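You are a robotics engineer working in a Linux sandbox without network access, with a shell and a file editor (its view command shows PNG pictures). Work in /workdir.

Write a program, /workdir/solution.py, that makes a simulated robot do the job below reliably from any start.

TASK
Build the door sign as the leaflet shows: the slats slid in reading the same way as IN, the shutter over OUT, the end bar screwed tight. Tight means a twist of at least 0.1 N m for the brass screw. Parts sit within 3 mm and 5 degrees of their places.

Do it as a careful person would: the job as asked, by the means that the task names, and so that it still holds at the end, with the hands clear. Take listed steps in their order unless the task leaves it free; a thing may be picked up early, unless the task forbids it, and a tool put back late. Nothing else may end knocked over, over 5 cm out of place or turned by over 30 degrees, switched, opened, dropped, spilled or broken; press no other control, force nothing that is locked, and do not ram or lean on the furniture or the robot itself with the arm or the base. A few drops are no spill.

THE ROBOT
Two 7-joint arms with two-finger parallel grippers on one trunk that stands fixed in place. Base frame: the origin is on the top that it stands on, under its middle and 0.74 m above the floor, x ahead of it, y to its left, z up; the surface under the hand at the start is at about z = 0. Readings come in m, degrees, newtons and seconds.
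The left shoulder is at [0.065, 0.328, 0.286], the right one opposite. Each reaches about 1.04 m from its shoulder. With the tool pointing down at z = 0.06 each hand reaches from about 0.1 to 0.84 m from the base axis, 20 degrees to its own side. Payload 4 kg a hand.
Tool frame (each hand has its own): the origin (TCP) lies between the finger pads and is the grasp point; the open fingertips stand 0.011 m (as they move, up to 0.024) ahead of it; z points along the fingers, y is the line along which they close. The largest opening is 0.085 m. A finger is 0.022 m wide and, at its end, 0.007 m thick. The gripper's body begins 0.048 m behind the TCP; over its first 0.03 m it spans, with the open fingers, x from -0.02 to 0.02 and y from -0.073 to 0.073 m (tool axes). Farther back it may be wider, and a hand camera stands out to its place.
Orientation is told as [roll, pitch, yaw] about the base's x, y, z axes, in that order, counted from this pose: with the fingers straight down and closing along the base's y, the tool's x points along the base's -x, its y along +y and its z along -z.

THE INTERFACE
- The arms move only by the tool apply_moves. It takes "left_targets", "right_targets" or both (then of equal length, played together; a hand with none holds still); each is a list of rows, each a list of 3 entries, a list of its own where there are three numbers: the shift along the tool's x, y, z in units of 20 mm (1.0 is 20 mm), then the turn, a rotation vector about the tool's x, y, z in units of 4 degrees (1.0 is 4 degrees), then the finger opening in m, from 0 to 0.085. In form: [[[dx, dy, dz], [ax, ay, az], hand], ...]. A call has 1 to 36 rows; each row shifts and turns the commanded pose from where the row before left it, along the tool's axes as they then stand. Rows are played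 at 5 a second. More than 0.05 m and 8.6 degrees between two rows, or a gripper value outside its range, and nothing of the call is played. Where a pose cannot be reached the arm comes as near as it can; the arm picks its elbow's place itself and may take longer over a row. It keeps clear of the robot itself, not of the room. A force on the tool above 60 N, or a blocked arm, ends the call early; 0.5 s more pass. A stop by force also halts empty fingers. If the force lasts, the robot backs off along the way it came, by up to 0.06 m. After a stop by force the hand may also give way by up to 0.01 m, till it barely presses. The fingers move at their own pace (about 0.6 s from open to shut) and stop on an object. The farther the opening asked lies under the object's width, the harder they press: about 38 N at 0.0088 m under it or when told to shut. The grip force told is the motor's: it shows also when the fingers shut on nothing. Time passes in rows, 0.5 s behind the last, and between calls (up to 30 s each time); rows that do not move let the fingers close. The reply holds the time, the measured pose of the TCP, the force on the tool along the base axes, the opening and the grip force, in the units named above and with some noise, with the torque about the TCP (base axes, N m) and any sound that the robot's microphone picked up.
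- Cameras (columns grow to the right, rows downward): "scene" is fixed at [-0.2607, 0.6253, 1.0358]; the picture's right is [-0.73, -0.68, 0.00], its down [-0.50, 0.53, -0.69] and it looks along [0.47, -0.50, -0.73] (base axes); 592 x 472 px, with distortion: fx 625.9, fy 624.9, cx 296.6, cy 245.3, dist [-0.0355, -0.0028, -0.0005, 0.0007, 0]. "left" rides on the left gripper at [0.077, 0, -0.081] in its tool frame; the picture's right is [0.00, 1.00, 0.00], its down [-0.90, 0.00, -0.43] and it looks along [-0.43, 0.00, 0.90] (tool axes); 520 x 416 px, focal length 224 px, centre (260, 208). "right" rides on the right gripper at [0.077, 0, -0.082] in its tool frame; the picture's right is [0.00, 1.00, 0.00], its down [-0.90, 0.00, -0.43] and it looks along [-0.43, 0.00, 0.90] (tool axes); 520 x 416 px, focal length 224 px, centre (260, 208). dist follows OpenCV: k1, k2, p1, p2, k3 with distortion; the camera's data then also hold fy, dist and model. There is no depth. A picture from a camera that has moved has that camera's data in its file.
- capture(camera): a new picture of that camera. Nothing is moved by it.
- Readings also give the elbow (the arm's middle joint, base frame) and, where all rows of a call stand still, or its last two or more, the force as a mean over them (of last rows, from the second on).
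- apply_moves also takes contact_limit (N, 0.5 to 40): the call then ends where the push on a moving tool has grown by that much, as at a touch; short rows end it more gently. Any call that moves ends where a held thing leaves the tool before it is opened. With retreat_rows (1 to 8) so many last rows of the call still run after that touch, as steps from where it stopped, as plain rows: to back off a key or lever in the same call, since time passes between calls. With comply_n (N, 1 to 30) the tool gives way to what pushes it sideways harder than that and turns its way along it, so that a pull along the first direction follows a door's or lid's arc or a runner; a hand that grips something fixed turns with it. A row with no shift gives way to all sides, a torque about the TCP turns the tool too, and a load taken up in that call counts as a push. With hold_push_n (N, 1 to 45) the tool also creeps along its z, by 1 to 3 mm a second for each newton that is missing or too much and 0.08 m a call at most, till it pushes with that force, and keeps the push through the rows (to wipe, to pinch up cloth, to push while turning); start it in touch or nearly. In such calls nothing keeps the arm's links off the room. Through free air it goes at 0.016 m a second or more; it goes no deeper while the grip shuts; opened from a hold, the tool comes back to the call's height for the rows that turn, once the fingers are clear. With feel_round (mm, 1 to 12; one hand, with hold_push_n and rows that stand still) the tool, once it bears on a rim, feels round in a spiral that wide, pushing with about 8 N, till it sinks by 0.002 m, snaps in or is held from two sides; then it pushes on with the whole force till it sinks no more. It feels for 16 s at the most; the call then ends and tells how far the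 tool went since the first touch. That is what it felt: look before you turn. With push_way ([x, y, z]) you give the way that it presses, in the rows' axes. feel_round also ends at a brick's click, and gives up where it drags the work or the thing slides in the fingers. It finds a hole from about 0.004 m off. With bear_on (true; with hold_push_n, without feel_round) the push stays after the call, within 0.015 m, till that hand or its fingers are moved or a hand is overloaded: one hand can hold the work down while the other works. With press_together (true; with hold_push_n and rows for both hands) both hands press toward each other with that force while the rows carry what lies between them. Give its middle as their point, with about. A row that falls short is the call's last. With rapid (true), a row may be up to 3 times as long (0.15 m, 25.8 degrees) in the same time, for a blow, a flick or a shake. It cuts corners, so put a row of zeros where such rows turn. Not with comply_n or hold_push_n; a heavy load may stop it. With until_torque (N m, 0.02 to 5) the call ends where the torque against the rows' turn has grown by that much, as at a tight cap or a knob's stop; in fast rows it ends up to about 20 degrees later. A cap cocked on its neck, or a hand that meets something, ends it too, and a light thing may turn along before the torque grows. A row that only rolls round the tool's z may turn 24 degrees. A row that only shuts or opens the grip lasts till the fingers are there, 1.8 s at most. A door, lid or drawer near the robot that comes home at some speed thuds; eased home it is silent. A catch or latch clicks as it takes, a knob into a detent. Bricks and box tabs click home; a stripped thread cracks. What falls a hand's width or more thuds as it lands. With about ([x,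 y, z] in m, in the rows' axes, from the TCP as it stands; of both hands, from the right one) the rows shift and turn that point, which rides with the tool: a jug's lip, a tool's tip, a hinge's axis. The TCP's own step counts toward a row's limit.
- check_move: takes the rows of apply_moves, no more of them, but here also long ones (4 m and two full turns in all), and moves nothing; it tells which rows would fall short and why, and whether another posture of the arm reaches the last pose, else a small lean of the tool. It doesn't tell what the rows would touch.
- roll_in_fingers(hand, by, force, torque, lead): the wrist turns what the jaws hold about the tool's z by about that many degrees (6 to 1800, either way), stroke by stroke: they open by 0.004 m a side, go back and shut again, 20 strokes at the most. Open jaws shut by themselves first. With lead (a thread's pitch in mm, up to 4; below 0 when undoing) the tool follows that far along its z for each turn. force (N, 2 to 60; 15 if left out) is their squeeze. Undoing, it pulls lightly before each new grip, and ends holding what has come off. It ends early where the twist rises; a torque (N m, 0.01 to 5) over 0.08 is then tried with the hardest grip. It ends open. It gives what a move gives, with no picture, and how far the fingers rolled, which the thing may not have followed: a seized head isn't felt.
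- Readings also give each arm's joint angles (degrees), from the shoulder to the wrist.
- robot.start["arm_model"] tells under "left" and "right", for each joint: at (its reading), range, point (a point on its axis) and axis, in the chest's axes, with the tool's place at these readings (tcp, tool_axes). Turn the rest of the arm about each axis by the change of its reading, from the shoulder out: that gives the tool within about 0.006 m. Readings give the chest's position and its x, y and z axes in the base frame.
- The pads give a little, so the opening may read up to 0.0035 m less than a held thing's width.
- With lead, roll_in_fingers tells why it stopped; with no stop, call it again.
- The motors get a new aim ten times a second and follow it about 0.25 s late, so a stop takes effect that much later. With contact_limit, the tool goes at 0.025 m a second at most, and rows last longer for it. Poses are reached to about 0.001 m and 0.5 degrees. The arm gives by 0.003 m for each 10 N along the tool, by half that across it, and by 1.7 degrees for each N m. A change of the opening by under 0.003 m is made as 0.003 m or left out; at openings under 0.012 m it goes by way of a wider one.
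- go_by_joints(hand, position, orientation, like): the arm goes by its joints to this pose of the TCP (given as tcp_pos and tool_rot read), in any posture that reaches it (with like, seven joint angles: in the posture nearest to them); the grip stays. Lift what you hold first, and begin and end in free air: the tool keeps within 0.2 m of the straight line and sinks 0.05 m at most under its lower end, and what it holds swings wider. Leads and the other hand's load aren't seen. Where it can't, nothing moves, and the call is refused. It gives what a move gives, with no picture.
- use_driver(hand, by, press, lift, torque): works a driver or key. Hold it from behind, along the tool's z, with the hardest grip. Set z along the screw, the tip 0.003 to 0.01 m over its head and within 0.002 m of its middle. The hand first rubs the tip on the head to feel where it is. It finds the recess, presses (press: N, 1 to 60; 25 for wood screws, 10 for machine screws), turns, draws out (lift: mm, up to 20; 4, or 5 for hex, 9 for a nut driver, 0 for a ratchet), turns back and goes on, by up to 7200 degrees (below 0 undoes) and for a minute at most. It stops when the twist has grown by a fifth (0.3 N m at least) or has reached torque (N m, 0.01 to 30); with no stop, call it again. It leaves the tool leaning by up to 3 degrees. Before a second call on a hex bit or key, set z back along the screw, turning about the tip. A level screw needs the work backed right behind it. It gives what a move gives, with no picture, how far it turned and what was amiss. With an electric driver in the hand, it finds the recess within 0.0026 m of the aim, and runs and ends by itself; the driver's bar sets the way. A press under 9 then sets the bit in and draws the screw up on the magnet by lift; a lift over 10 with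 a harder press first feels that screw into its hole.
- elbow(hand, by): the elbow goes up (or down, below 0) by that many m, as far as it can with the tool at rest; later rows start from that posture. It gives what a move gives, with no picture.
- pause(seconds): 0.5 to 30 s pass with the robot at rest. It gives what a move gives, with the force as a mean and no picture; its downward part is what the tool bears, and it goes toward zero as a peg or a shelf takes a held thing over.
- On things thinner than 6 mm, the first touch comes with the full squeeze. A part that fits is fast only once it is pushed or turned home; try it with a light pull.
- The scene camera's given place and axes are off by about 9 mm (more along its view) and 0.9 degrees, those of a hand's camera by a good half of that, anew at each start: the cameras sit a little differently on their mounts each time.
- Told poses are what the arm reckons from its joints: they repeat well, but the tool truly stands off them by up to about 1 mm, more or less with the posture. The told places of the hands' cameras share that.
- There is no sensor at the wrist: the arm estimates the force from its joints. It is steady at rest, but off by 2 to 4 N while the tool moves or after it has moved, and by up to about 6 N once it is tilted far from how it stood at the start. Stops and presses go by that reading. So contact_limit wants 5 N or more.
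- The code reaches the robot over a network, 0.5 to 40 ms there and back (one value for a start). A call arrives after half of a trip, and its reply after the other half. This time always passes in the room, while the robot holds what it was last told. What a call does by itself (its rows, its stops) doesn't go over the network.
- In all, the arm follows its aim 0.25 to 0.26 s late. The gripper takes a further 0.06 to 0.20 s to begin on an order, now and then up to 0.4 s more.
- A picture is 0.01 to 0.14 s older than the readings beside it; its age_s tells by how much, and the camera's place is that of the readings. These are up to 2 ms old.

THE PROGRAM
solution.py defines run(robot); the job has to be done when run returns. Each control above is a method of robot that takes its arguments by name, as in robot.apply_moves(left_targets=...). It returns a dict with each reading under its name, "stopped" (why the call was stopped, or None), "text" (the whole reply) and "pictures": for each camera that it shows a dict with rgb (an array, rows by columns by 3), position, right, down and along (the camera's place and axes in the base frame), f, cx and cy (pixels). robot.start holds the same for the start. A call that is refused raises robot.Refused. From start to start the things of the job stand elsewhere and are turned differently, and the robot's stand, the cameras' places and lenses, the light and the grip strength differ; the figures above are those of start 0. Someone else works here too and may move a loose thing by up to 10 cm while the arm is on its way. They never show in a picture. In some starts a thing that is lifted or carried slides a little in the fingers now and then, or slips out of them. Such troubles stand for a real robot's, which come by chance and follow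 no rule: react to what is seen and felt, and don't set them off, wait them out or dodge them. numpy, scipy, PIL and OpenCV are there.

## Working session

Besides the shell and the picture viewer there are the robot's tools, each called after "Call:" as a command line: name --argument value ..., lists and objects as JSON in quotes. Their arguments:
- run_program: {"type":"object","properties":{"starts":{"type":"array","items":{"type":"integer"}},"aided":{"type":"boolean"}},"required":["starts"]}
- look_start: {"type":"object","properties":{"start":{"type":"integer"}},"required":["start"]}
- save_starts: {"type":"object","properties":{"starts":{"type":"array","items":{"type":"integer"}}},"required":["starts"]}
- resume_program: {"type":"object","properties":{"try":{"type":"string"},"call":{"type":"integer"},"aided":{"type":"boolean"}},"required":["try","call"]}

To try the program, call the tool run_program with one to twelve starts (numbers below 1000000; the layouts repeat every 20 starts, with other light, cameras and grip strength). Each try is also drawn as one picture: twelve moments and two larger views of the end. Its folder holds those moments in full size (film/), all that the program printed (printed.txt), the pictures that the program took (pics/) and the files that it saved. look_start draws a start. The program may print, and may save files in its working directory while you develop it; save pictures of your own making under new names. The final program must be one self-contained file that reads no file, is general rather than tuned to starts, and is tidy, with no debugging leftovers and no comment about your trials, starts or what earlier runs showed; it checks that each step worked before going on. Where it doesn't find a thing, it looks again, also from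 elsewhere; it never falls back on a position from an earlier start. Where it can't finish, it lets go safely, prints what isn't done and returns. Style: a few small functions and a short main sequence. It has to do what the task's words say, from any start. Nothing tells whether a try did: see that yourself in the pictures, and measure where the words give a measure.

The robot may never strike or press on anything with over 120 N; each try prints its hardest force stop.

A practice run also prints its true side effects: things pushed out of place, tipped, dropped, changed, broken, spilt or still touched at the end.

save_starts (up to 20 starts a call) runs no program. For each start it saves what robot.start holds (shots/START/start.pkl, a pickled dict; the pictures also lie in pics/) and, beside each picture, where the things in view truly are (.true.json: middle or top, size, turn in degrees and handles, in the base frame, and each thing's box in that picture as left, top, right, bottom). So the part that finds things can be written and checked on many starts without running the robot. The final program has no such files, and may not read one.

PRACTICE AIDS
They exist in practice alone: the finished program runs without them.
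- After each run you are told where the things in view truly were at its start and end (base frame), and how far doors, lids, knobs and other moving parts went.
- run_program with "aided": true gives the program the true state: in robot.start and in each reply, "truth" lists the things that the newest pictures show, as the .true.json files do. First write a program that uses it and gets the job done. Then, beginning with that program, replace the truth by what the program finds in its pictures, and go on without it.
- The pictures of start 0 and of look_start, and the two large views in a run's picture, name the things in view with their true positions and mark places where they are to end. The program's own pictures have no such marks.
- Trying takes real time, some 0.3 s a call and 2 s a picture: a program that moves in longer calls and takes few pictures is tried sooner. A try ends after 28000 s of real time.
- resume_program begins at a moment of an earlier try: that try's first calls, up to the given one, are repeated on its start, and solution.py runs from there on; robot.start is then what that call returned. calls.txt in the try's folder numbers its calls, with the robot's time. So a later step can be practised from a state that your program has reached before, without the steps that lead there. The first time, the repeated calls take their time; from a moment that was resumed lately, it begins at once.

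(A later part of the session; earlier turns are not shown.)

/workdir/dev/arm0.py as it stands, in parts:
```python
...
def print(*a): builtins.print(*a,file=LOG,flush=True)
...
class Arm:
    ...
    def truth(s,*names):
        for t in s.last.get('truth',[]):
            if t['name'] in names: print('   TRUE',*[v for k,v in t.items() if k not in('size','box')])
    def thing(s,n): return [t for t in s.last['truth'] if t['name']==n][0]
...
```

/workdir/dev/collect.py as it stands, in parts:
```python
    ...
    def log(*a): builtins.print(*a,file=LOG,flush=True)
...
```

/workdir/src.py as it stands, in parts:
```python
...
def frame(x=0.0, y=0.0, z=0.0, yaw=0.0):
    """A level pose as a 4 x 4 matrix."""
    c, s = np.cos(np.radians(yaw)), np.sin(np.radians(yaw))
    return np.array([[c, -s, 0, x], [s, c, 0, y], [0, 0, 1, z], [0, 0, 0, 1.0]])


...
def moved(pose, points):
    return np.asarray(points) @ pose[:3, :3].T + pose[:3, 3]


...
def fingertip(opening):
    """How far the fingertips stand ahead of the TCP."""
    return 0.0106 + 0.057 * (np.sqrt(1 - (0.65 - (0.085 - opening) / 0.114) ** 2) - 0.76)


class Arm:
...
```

```bash
cd /workdir; for d in runs/019_*; do echo $d $(grep -c . $d/log.txt) $(grep -v 'None \[\]$' $d/log.txt | cut -c1-260); done
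```

```text
runs/019_start11 32
runs/019_start13 32
runs/019_start15 32
runs/019_start16 32
runs/019_start17 32
runs/019_start18 32
runs/019_start3 32
runs/019_start4 32
runs/019_start5 32
runs/019_start7 32
runs/019_start8 32
runs/019_start9 32
```

```bash
cd /workdir
python - <<'E'
import pickle,cv2,numpy as np,glob
rows=[]
for f in sorted(glob.glob('runs/01[89]_start*/data.pkl')):
    D=pickle.load(open(f,'rb'))['D']; row=[]
    for n in ('name slat','hours slat','shutter','end bar','brass screw'):
        d=[d for d in D if d['tag']==n]
        im=d[0]['pic']['rgb'][70:290,215:305,::-1] if d else np.zeros((220,90,3),'u1')
        row.append(cv2.resize(im,None,fx=.85,fy=.85,interpolation=cv2.INTER_AREA))
    im=np.hstack(row).copy(); cv2.putText(im,f.split('start')[1].split('/')[0],(2,14),0,.5,(0,0,255),2); rows.append(im)
cv2.imwrite('/tmp/g.png',np.vstack([np.hstack(rows[i:i+3]) for i in range(0,15,3)]))
E
```

```text
(no output)
```

View /tmp/g.png

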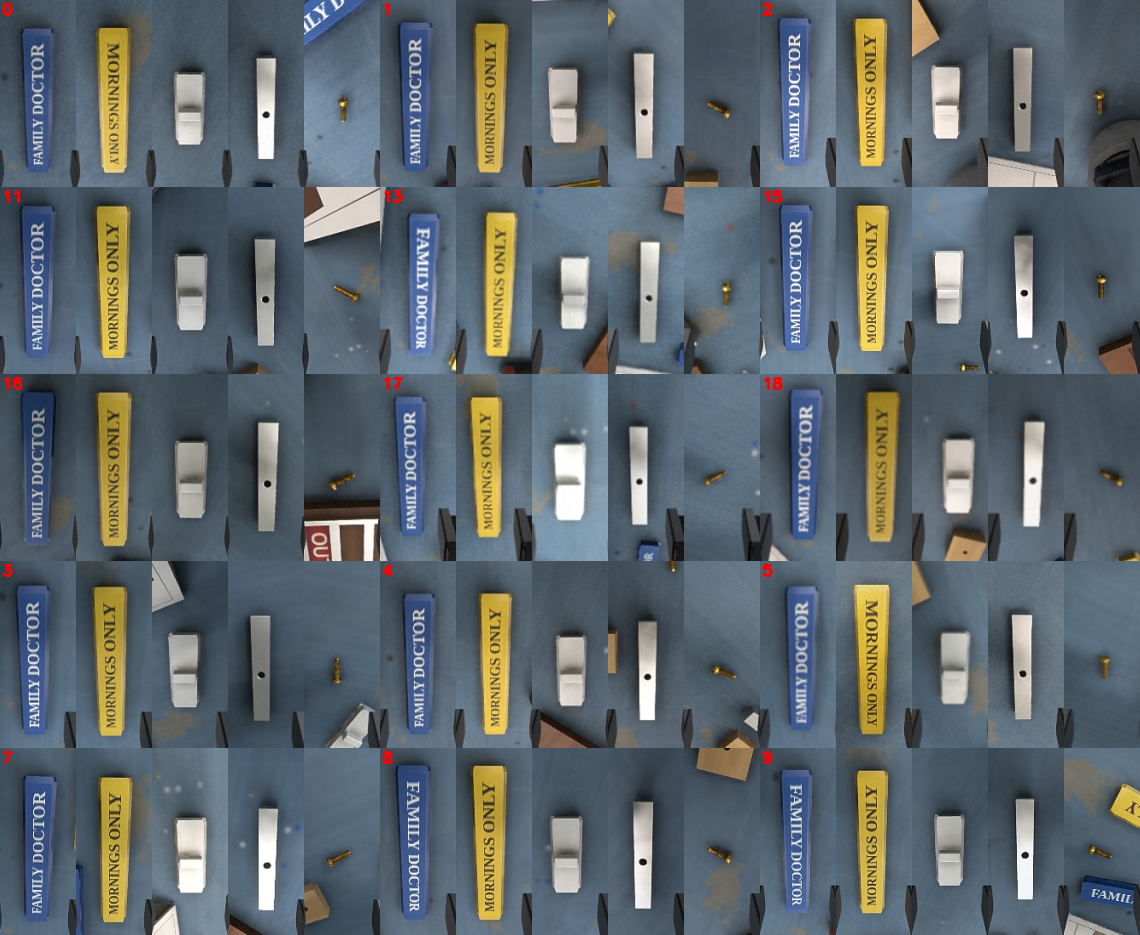

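```bash
cd /workdir; cat > dev/col.py <<'E'
import pickle,cv2,numpy as np,glob
import sys; sys.path.insert(0,'.')
from src import *
S={}
def feat(im):
    L=np.log(im.astype('f4')+8); return np.dstack([L[...,0]-L[...,2],L[...,1]-(L[...,0]+L[...,2])/2,L.mean(2)])
for f in sorted(glob.glob('runs/01[89]_start*/data.pkl')):
    for d in pickle.load(open(f,'rb'))['D']:
        p=d['pic']; F=feat(cv2.GaussianBlur(p['rgb'],(0,0),.8)); top=F[:240].reshape(-1,3)
        m=top[(top[:,0]<-.15)&(top[:,0]>-.75)&(top[:,1]>-.04)&(top[:,1]<.15)]; b=np.median(m,0); S.setdefault('bench',[]).append(b); S.setdefault('frac',[]).append([len(m)/len(top)]*3)
        S.setdefault('bench spread',[]).extend((m[::200]-b))
        R=np.array([p['right'],p['down'],p['along']])
        for t in d['truth']:
            if d['tag']=='survey' and t['name'] not in('shutter','end bar'): continue
            pts={'name slat':{'blue':[(-.073,0,.011),(.073,0,.011)]},'hours slat':{'yellow':[(-.073,0,.011),(.073,0,.011)]},'shutter':{'white':[(-.025,0,.011),(.025,0,.011)]},
             'end bar':{'grey':[(0,-.03,.016),(0,.03,.016)]},'screw holder':{'holder':[(.01,.01,.017),(-.01,-.01,.017)]},
             'door sign board':{'wood':[(.1,-.03,.016),(.1,.03,.016)],'red':[(-.09,-.036,.016)],'green':[(.045,-.036,.016),(-.005,-.036,.016)]}}.get(t['name'],{})
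            for k,v in pts.items():
                q=(moved(frame(*t['centre'][:2],0,t['yaw']),v)-p['position'])@R.T; uv=(q[:,:2]/q[:,2:]*p['f']+[259.5,207.5]).round().astype(int)
                for u,w in uv:
                    if 0<=u<520 and 0<=w<240: S.setdefault(k+('_s' if d['tag']=='survey' else ''),[]).append(F[w,u]-b)
        if d['tag']=='brass screw':
            c=F[150:290,225:295].reshape(-1,3)-b; S.setdefault('brass',[]).append(np.median(c[np.argsort(-c[:,0])[:40]],0))
for k,v in S.items():
    v=np.array(v); print(k.ljust(13),len(v),*[np.round(np.percentile(v[:,i],[2,15,50,85,98]),2) for i in range(3)])
E
python dev/col.py
```

```text
bench         356 [-0.33 -0.32 -0.29 -0.26 -0.23] [0.01 0.02 0.02 0.03 0.03] [4.5  4.61 4.75 4.87 4.97]
frac          356 [0.34 0.52 0.66 0.84 0.96] [0.34 0.52 0.66 0.84 0.96] [0.34 0.52 0.66 0.84 0.96]
bench spread  146571 [-0.05 -0.02  0.    0.03  0.08] [-0.02 -0.01  0.    0.01  0.02] [-0.55 -0.21  0.    0.12  0.25]
white_s       83 [0.29 0.31 0.34 0.35 0.36] [-0.03 -0.02 -0.02 -0.01 -0.01] [0.44 0.59 0.67 0.73 0.81]
grey_s        95 [0.2  0.28 0.33 0.35 0.36] [-0.03 -0.02 -0.01 -0.01  0.  ] [-0.09  0.01  0.47  0.72  0.83]
wood          195 [0.76 0.84 1.02 1.09 1.13] [-0.08 -0.06 -0.04 -0.02 -0.  ] [-0.61 -0.48 -0.2  -0.03  0.13]
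red           114 [0.33 0.58 1.1  1.43 1.57] [-0.56 -0.51 -0.39 -0.13 -0.02] [-0.89 -0.67 -0.25  0.2   0.6 ]
green         256 [0.1  0.13 0.16 0.2  0.25] [0.08 0.46 0.55 0.64 0.67] [-0.79 -0.56 -0.35 -0.15  0.24]
yellow        170 [0.19 1.1  1.39 1.55 1.62] [0.   0.26 0.39 0.45 0.49] [-0.2   0.14  0.27  0.37  0.44]
white         110 [0.29 0.33 0.34 0.35 0.36] [-0.03 -0.02 -0.02 -0.01 -0.01] [0.38 0.47 0.61 0.78 0.88]
blue          113 [-0.77 -0.68 -0.53 -0.19  0.09] [-0.09 -0.08 -0.05 -0.03 -0.01] [-0.53 -0.3  -0.15  0.03  0.66]
grey          110 [0.23 0.3  0.34 0.36 0.38] [-0.03 -0.02 -0.01 -0.    0.01] [-0.11  0.13  0.4   0.73  0.92]
holder        85 [0.78 0.83 0.86 0.88 0.89] [0.04 0.05 0.06 0.06 0.07] [-0.    0.14  0.28  0.41  0.53]
brass         30 [0.9  1.33 1.54 1.73 1.82] [0.12 0.24 0.29 0.35 0.42] [-0.93 -0.88 -0.67 -0.45 -0.29]
```

```bash
cd /workdir
cp src.py dev/p1_arm.py
cat > dev/build.sh <<'E'
#!/bin/bash
cd /workdir; cat dev/p[0-9]_*.py > src.py; cat src.py > solution.py; for h in "$@"; do cat dev/$h.py >> solution.py; done; python -m py_compile solution.py
E
cat > dev/p2_see.py <<'E'


def block(x0, x1, half, z0, z1, cut=0.0):
    """Corners of a block that is symmetric about y = 0, its upright edges cut off by `cut`."""
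    plan = [(x0, half - cut), (x0 + cut, half), (x1 - cut, half), (x1, half - cut)]
    return np.array([(x, side * y, z) for x, y in plan for side in (1, -1) for z in (z0, z1)]) / 1000


def rod(x0, x1, radius):
    """Points round both ends of a cylinder along x."""
    turn = np.radians(np.arange(0, 360, 30))
    return np.array([(x, radius * np.cos(a), radius * np.sin(a)) for x in (x0, x1) for a in turn]) / 1000


class Thing:
    """A model, made of convex solids, and what is known of its pose."""

    def __init__(self, name, colour, solids, top, marks=(), text=None):
        self.name, self.colour, self.solids, self.top, self.marks, self.text = name, colour, solids, top, marks, text
        self.low, self.high = np.vstack(solids).min(0), np.vstack(solids).max(0)
        self.pose = None


def things():
    slat = [block(-79.3, 79.3, 15.4, 0, 3, 3), block(-79.3, 79.3, 12.5, 3, 11, 2)]
    shutter = [block(-39.5, 39.5, 15.4, 0, 3, 3), block(-39.5, 39.5, 12.5, 3, 11, 2), block(-5, 5, 10.5, 11, 21)]
    board = [block(-115, 115, 62, 0, 16), block(-105.3, 60, 58.9, 16, 21.8), block(-105.3, -99.3, 59, 16, 23.6)]
    marks = [("wood", block(82, 112, 58, 0, 0)), ("green", block(-15, 55, 9, 0, 0) - [0, 0.036, 0])]
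    screw = [moved(SCREW_LYING, solid) for solid in (rod(-1.5, 2, 5), rod(2, 23, 2.5), rod(23, 24, 1.8))]
    return [Thing("board", "solid", board, 0.016, marks),
            Thing("name slat", "blue", slat, 0.011),
            Thing("hours slat", "yellow", slat, 0.011),
            Thing("shutter", "grey", shutter, 0.011),
            Thing("end bar", "grey", [block(-55.5, 55.5, 8.5, 0, 16)], 0.016),
            Thing("screw", "brass", screw, 0.004)]


SCREW_LYING = frame(z=0.0052) @ np.array([[0.990, 0, 0.139, 0], [0, 1, 0, 0], [-0.139, 0, 0.990, 0], [0, 0, 0, 1]])


def ramp(value, zero, one):
    return np.clip((value - zero) / (one - zero), 0, 1)


def fill(image, points, value=1):
    cv2.fillConvexPoly(image, cv2.convexHull(np.round(np.clip(points, -9999, 9999) * 8).astype(np.int32)), value, shift=3)


def sample(image, pixels):
    pixels = pixels.astype(np.float32)
    return cv2.remap(image, pixels[..., 0], pixels[..., 1], cv2.INTER_LINEAR)


class View:
    """A picture of a hand camera, with its geometry and its colours."""

    def __init__(self, arm, picture):
        self.arm, self.tool = arm, arm.pose
        self.axes = np.array([picture["right"], picture["down"], picture["along"]])
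        self.focal, self.centre = picture["f"], np.array([picture["cx"], picture["cy"]]) - 0.5
        self.rgb = cv2.GaussianBlur(picture["rgb"].astype(np.float32), (0, 0), 0.7)
        self.clear = np.ones(self.rgb.shape[:2], np.float32)
        half, tip = arm.width / 2, fingertip(arm.width)
        pad = [(x, y, z) for x in (-0.014, 0.015) for y, z in ((half - 0.003, tip + 0.003), (half + 0.017, tip - 0.002), (half - 0.003, tip - 0.05))]
        link = [(x, y, z) for x in (-0.016, 0.023) for y, z in ((half, tip - 0.028), (half + 0.028, tip - 0.022), (0.078, -0.05), (0, -0.05))]
        for solid in (pad, link, block(-20, 42, 60, -85, -44)):
            for side in (1, -1):
                fill(self.clear, self.project(moved(self.tool, np.array(solid) * [1, side, 1])), 0)
        red, green, blue = np.log(self.rgb + 8).transpose(2, 0, 1)
        tints = np.array([red - blue, green - (red + blue) / 2, (red + green + blue) / 3])
        bench = (abs(tints[0] + 0.3) < 0.15) & (abs(tints[1] - 0.02) < 0.05) & (self.clear > 0)
        usual = np.median(tints[:, bench], axis=1) if bench.sum() > 500 else np.array([-0.3, 0.02, 4.7])
        warm, verdant, light = (tints - usual[:, None, None]).astype(np.float32)
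        self.colours = {
            "blue": ramp(warm, -0.12, -0.25),
            "yellow": ramp(warm, 0.7, 1.0) * ramp(verdant, 0.12, 0.22),
            "brass": ramp(warm, 0.45, 0.85) * ramp(verdant, 0.06, 0.14) * ramp(light, 0.3, 0.1),
            "wood": ramp(warm, 0.5, 0.7) * ramp(abs(verdant + 0.04), 0.15, 0.08),
            "green": ramp(verdant, 0.15, 0.3) * ramp(warm, 0.7, 0.5),
            "red": ramp(verdant, -0.15, -0.28),
            "grey": ramp(warm, 0.13, 0.22) * ramp(warm, 0.55, 0.45) * ramp(abs(verdant + 0.02 - 0.03 * ramp(light, 0.2, 0.5)), 0.055, 0.03),
        }
        stain = ramp(warm, 0.75, 0.65) * ramp(abs(verdant - 0.075 * warm), 0.035, 0.02) * ramp(abs(light), 0.4, 0.3) * (warm > 0)
        self.colours["solid"] = ramp(np.hypot(warm, 2 * verdant), 0.13, 0.22) * (1 - stain)

    def camera(self, mount=None):
        """The camera's place and axes, corrected for how it really sits on its mount."""
        mount = self.arm.mount if mount is None else mount
        return self.tool[:3, 3] + (self.arm.lever + mount[:3]) @ self.axes, Rotation.from_rotvec(mount[3:]).as_matrix() @ self.axes

    def project(self, points, mount=None):
        origin, axes = self.camera(mount)
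        local = (points - origin) @ axes.T
        return local[..., :2] / np.maximum(local[..., 2:], 0.005) * self.focal + self.centre

    def chart(self, image, pose, xs, ys):
        """The image redrawn on the grid xs, ys in the plane of the pose; 0 where it is hidden."""
        grid = np.stack([*np.meshgrid(xs, ys), np.zeros((len(ys), len(xs)))], -1)
        return sample(image * self.clear, self.project(moved(pose, grid)))


def search(view, thing, centre, radius, level=0.0):
    """The best matches of the thing's plan view within the radius, as (score, pose)."""
    step = np.clip(view.camera()[0][2] / 150, 0.0008, 0.003) * (2 if thing.marks else 1)
    size = int((np.hypot(*np.maximum(thing.high, -thing.low)[:2]) + 0.014) / step)
    ticks = np.arange(-int(radius / step) - size, int(radius / step) + size + 1) * step
    own, solid = view.colours[thing.colour], view.colours["solid"]
    layers = [np.maximum(own, 0.4 * solid), own] + [view.colours[colour] for colour, _ in thing.marks]
    plan = np.dstack([view.chart(layer, frame(*centre, level + thing.top), ticks, ticks) for layer in layers])
    scores = []
    for yaw in range(0, 360, 6):
        template = np.zeros((len(layers), 2 * size + 1, 2 * size + 1), np.float32)
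        for layer, solids in zip(template[1:], [thing.solids] + [[mark] for _, mark in thing.marks]):
            for points in solids:
                fill(layer, moved(frame(yaw=yaw), points)[:, :2] / step + size)
        gap = cv2.distanceTransform((1 - template[1]).astype(np.uint8), cv2.DIST_L2, 3) * step
        template[0] = (gap > 0.003) & (gap < 0.012)
        template /= template.sum((1, 2), keepdims=True) * (len(layers) - 1)
        template[0] *= -1
        scores.append(cv2.matchTemplate(plan, template.transpose(1, 2, 0).copy(), cv2.TM_CCORR))
    best, yaws, found = np.max(scores, 0), 6 * np.argmax(scores, 0), []
    for _ in range(4):
        row, column = np.unravel_index(best.argmax(), best.shape)
        found.append((best[row, column], frame(*(centre + ticks[[column + size, row + size]]), level, yaws[row, column])))
        cv2.circle(best, (int(column), int(row)), int(0.03 / step), -1, -1)
    return found


def outline(view, solids, pose):
    """Points on the silhouette of the solids, and its outward normals in the picture."""
    points, normals, cover = [], [], np.zeros_like(view.clear)
    for solid in solids:
        flat = view.project(moved(pose, solid))
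        fill(cover, flat)
        hull = cv2.convexHull(flat.astype(np.float32), returnPoints=False)[:, 0]
        for i, j in zip(hull, np.roll(hull, -1)):
            along = flat[j] - flat[i]
            count = min(int(np.linalg.norm(along) / 2), 60)
            points += [solid[i] + (solid[j] - solid[i]) * (k + 0.5) / count for k in range(count)]
            normals += [np.array([along[1], -along[0]]) / np.linalg.norm(along)] * count
    points, normals = np.array(points), np.array(normals)
    free = sample(cover, (view.project(moved(pose, points)) + 2.5 * normals)[None])[0] < 0.5
    return points[free], normals[free]


def edges(view, solids, pose, span):
    """Where, within `span` pixels of the silhouette, the background's hue gives way to another."""
    points, normals = outline(view, solids, pose)
    pixels = view.project(moved(pose, points))
    steps = np.arange(-span - 2, span + 2.1, 0.25)
    probes = pixels[:, None] + steps[:, None] * normals[:, None]
    strip = sample(view.rgb, probes) + 8
    behind = strip[:, -6:].mean(1, keepdims=True)
    unlike = np.linalg.norm(np.cross(strip, behind), axis=2) / np.linalg.norm(behind, axis=2) / np.sqrt(np.linalg.norm(strip, axis=2))
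    fall = unlike[:, :-8] - unlike[:, 8:]
    peak = fall.argmax(1)
    visible = sample(view.clear, probes).min(1) > 0.9
    good = visible & (fall.max(1) > 0.25) & (peak > 0) & (peak < fall.shape[1] - 1)
    return points[good], normals[good], ((pixels * normals).sum(1) + steps[4:-4][peak])[good], visible.sum()


def refine(views, solids, pose, free_height=False, calibrate=False):
    """Fits the pose (and the camera's mount) to the silhouettes; also tells what share of them agrees."""
    arm = views[0].arm
    scale = np.array([0.01, 0.01, 0.01 if free_height else 1e-6, 10, 1] + [0.005] * 3 + [0.01] * 3)[:11 if calibrate else 5]
    for span in (10, 6, 3, 2) if calibrate else (6, 3, 2):
        found = [edges(view, solids, pose, span) for view in views]

        def misfit(change):
            trial = pose @ frame(*(change * scale)[:4])
            mount = arm.mount + (change * scale)[5:] if calibrate else None
            gaps = [(view.project(moved(trial, points), mount) * normals).sum(1) + change[4] - seen
                    for view, (points, normals, seen, _) in zip(views, found)]
            return np.concatenate(gaps + [change * 0.3])

        result = least_squares(misfit, np.zeros(len(scale)), loss="cauchy", f_scale=span / 5, max_nfev=12)
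        pose = pose @ frame(*(result.x * scale)[:4])
        if calibrate:
            arm.mount = arm.mount + (result.x * scale)[5:]
    return pose, ((abs(result.fun) < 1).sum() - len(scale)) / max(sum(visible for *_, visible in found), 20)
E
dev/build.sh; cat > dev/data.py <<'E'
import pickle,glob,sys,types,time
sys.path.insert(0,'/workdir')
from src import *
NAMES={'board':'door sign board','screw':'brass screw'}
def load(f):
    P=pickle.load(open(f,'rb')); robot=types.SimpleNamespace(start=P['start']); arms={s:Arm(robot,s) for s in('left','right')}; V=[]; T={}
    for t in P['start']['truth']: T[t['name']]=t
    for d in P['D']:
        a=arms[d['side']]; a.pose=d['pose']; a.width=d['width']; v=View(a,d['pic']); v.tag=d['tag']
        for t in d['truth']: T[t['name']]=t
        v.truth=dict(T); v.raw=d['pic']['rgb']; V.append(v)
    return arms,V
def true(v,th):
    t=v.truth.get(NAMES.get(th.name,th.name))
    return None if t is None else frame(*t['centre'][:2],0,t['yaw']+(90 if th.name=='end bar' else 0))
FILES=sorted(glob.glob('/workdir/runs/01[89]_start*/data.pkl'),key=lambda f:int(f.split('start')[1].split('/')[0]))
def tag(f): return f.split('start')[1].split('/')[0]
E
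cat > /tmp/t.py <<'E'
sys=__import__('sys'); sys.path.insert(0,'/workdir/dev')
from data import *
arms,V=load(FILES[0]); ims=[]
for v in (V[1],V[4],V[7],V[13]):
    im=v.raw.copy(); im[cv2.morphologyEx(v.clear,cv2.MORPH_GRADIENT,np.ones((2,2)))>0]=(255,0,255)
    c=v.colours; k=np.dstack([c['solid']*.5+c['yellow']*.5+c['brass']*.5,c['solid']*.5+c['grey']*.5,c['solid']*.5+c['grey']*.5+.5*c['blue']-c['brass']*.5])*v.clear[...,None]
    ims.append(np.vstack([im,(np.clip(k,0,1)*255).astype('u1')]))
cv2.imwrite('/tmp/g.png',cv2.resize(np.hstack(ims)[...,::-1],None,fx=.8,fy=.8,interpolation=cv2.INTER_AREA))
E
python /tmp/t.py
```

```text
(no output)
```

View /tmp/g.png

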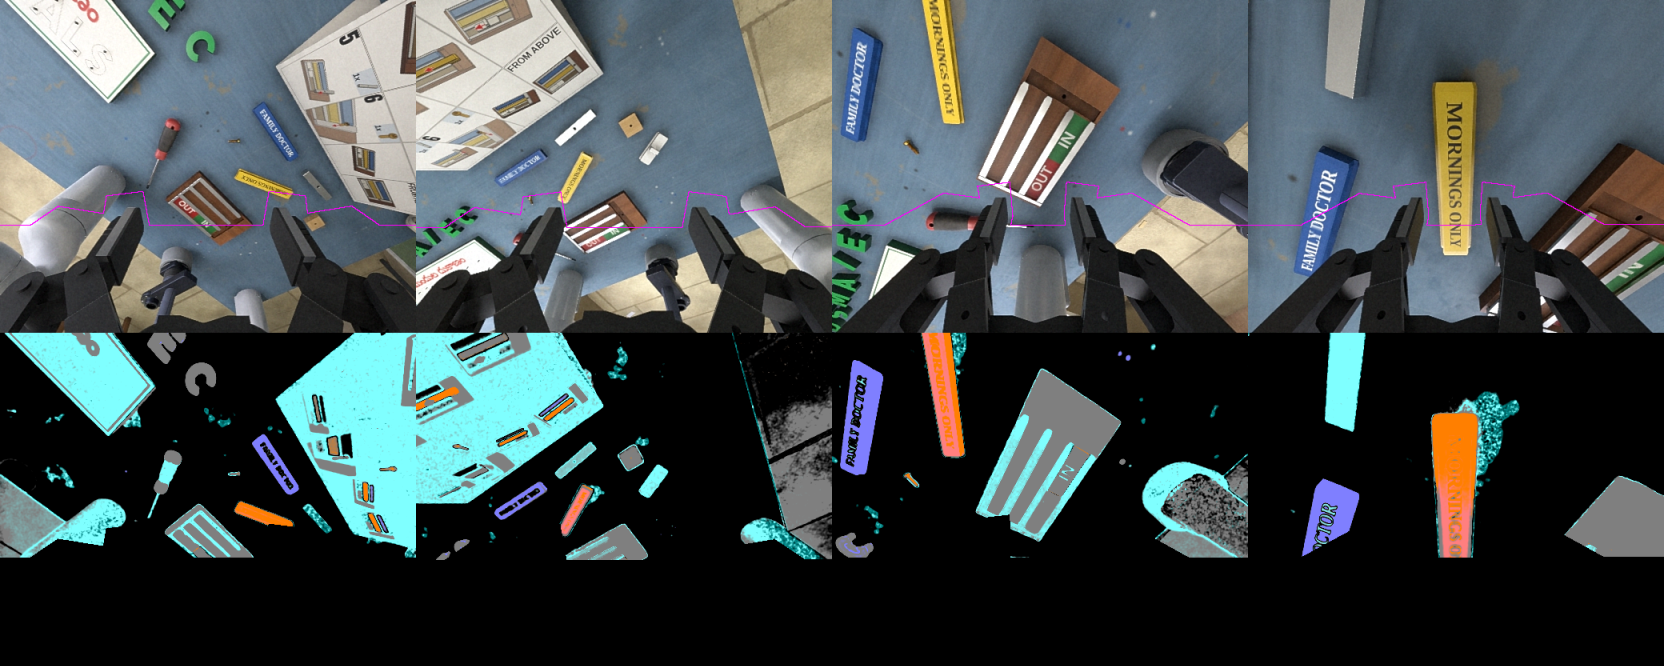

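```bash
cd /workdir; ls; ls dev; cat dev/p1_arm.py
```

```text
__pycache__
dev
mont.py
pics
runs
shots
solution.py
src.py
start0
tab.py
arm0.py
base.py
build.sh
c0.npy
col.py
collect.py
data.py
ex1.py
fit1.py
fit2.py
geo.py
grid.py
p1_arm.py
p2_see.py
v1.npy
import cv2
import numpy as np
from scipy.optimize import least_squares
from scipy.spatial.transform import Rotation

UPPER_ARM, FOREARM, HAND, SHOULDER_Z = 0.4208, 0.3143, 0.310, 0.286


def frame(x=0.0, y=0.0, z=0.0, yaw=0.0):
    """A level pose as a 4 x 4 matrix."""
    c, s = np.cos(np.radians(yaw)), np.sin(np.radians(yaw))
    return np.array([[c, -s, 0, x], [s, c, 0, y], [0, 0, 1, z], [0, 0, 0, 1.0]])


def pointing(lean=0.0):
    """The tool pointing down with its camera on the +x side, the fingers leaning that way."""
    c, s = np.cos(np.radians(lean)), np.sin(np.radians(lean))
    return np.array([[c, 0, s, 0], [0, -1, 0, 0], [s, 0, -c, 0], [0, 0, 0, 1.0]])


def moved(pose, points):
    return np.asarray(points) @ pose[:3, :3].T + pose[:3, 3]


def wrap(angle):
    return (angle + 180) % 360 - 180


def bearing(vector):
    return np.degrees(np.arctan2(vector[1], vector[0]))


def heading(pose):
    return bearing(pose[:2, 0])


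def fingertip(opening):
    """How far the fingertips stand ahead of the TCP."""
    return 0.0106 + 0.057 * (np.sqrt(1 - (0.65 - (0.085 - opening) / 0.114) ** 2) - 0.76)


class Arm:
    def __init__(self, robot, side):
        self.robot, self.side = robot, side
        self.sign = 1 if side == "left" else -1
        self.base = np.array(robot.start["arm_model"][side]["point"][0][:2])
        self.note(robot.start)
        self.aim, self.opening = self.pose, 0.085
        camera = robot.start["pictures"][side]
        self.lever = np.array([camera["right"], camera["down"], camera["along"]]) @ (camera["position"] - self.pose[:3, 3])
        self.mount = np.zeros(6)
        self.parked = False

    def note(self, reply):
        self.reply, self.stopped = reply, reply["stopped"]
        self.width = reply[self.side + "_grip_width"]
        self.pose = frame(*reply[self.side + "_tcp_pos"])
        turn = Rotation.from_euler("xyz", reply[self.side + "_tool_rot"], degrees=True)
        self.pose[:3, :3] = turn.as_matrix() @ np.diag([-1.0, 1.0, -1.0])

    def joints(self, pose):
        """Joint angles that reach the pose with the elbow straight up, or None."""
        span = moved(pose, [0, 0, -HAND]) - [*self.base, SHOULDER_Z]
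        length = np.linalg.norm(span)
        if not 0.252 < length < 0.725:
            return None
        elbow = np.arccos((length**2 - UPPER_ARM**2 - FOREARM**2) / (2 * UPPER_ARM * FOREARM))
        shoulder = np.arccos(span[2] / length) - np.arcsin(FOREARM * np.sin(elbow) / length)
        swing = np.arctan2(span[1], span[0])
        wrist = Rotation.from_euler("ZY", [swing, shoulder + elbow]).as_matrix().T @ pose[:3, :3]
        roll, bend = np.arctan2(wrist[1, 2], wrist[0, 2]), np.arccos(np.clip(wrist[2, 2], -1, 1))
        twist = np.arctan2(-wrist[2, 1], wrist[2, 0])
        return np.degrees([swing, shoulder, 0, elbow, roll, bend, twist]) * [-self.sign, 1, 1, 1, self.sign, 1, self.sign]

    def strain(self, *poses):
        """0 where the arm reaches all poses at ease, more towards its limits, inf beyond them."""
        worst = 0.0
        for pose in poses:
            q = self.joints(pose)
            if q is None or not 18 < q[5] < 112 or abs(q[4]) > 95 or abs(q[6]) > 168:
                return np.inf
            worst = max(worst, (abs(q[6]) - 115) / 30, (q[3] - 130) / 20, (35 - q[3]) / 20)
        return worst

    def play(self, poses, **options):
        """Moves through the poses; tells whether the hand got to the last one."""
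        rows = []
        for pose in poses:
            step = np.linalg.inv(self.aim) @ pose
            turn = Rotation.from_matrix(step[:3, :3]).as_rotvec(degrees=True)
            rows.append([(step[:3, 3] / 0.02).tolist(), (turn / 4).tolist(), self.opening])
            self.aim = pose
        for first in range(0, len(rows), 36):
            self.note(self.robot.apply_moves(**{self.side + "_targets": rows[first:first + 36]}, **options))
            if self.stopped:
                break
        miss = np.linalg.inv(self.aim) @ self.pose
        arrived = np.linalg.norm(miss[:3, 3]) < 0.005 and np.trace(miss[:3, :3]) > 2.997
        if self.stopped or not arrived:
            self.aim = self.pose
        return arrived and not self.stopped

    def slide(self, goal, pace=0.03, **options):
        """Goes in a straight line, by at most `pace` metres a row."""
        shift = goal[:3, 3] - self.aim[:3, 3]
        turn = Rotation.from_matrix(self.aim[:3, :3].T @ goal[:3, :3]).as_rotvec()
        count = int(max(np.linalg.norm(shift) / pace, np.linalg.norm(turn) / (4 * pace))) + 1
        poses = []
        for t in np.arange(1, count + 1) / count:
            poses.append(frame(*self.aim[:3, 3] + t * shift))
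            poses[-1][:3, :3] = self.aim[:3, :3] @ Rotation.from_rotvec(t * turn).as_matrix()
        return self.play(poses + [goal], **options)

    def polar(self, pose):
        """Radius, azimuth, height, twist and lean of a tool pose, as seen from the arm's base."""
        out = pose[:2, 3] - self.base
        lean = np.degrees(np.arcsin(pose[2, 0]))
        return np.array([np.linalg.norm(out), bearing(out), pose[2, 3], wrap(heading(pose) - bearing(out)), lean])

    def at(self, radius, azimuth, height, twist, lean=0.0):
        return frame(*self.base, height, azimuth) @ frame(radius, yaw=twist) @ pointing(lean)

    def travel(self, goal):
        """Swings round the base, so that the wrist never has to pass its stop."""
        start, end = self.polar(self.aim), self.polar(goal)
        step = end - start
        length = np.linalg.norm([step[0], np.radians(step[1]) * max(start[0], end[0]), step[2]])
        count = int(max(length / 0.04, np.hypot(step[1] + step[3], step[4]) / 7.5)) + 1
        return self.play([self.at(*start + step * i / count) for i in range(1, count + 1)] + [goal])

    def grip(self, opening):
        self.opening = opening
        return self.play([self.aim])

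    def untangle(self):
        """Goes from the starting posture to one with the elbow up, above the same part of the bench."""
        radius, azimuth = self.polar(self.aim)[:2]
        goal = self.at(min(radius, 0.42), azimuth, 0.33, 0)
        self.note(self.robot.go_by_joints(hand=self.side, position=goal[:3, 3].tolist(), orientation=[0, 0, wrap(azimuth + 180)],
                                          like=self.joints(goal).tolist()))
        self.aim = self.pose

    def park(self):
        """Folds the arm close to its base and swings it aside."""
        if not self.parked:
            radius, azimuth, height, twist, _ = self.polar(self.aim)
            self.opening = 0.045
            self.slide(frame(z=max(0.0, 0.12 - height)) @ self.aim)
            self.travel(self.at(0.28, azimuth, 0.22, 90 * self.sign))
            self.travel(self.at(0.175, azimuth, 0.22, 90 * self.sign))
            self.travel(self.at(0.175, 90 * self.sign, 0.22, 90 * self.sign))
            self.parked = True

    def unpark(self, goal):
        if self.parked:
            azimuth = self.polar(goal)[1]
            self.travel(self.at(0.175, azimuth, 0.22, 90 * self.sign))
            self.travel(self.at(0.28, azimuth, 0.22, 90 * self.sign))
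            self.parked = False
```

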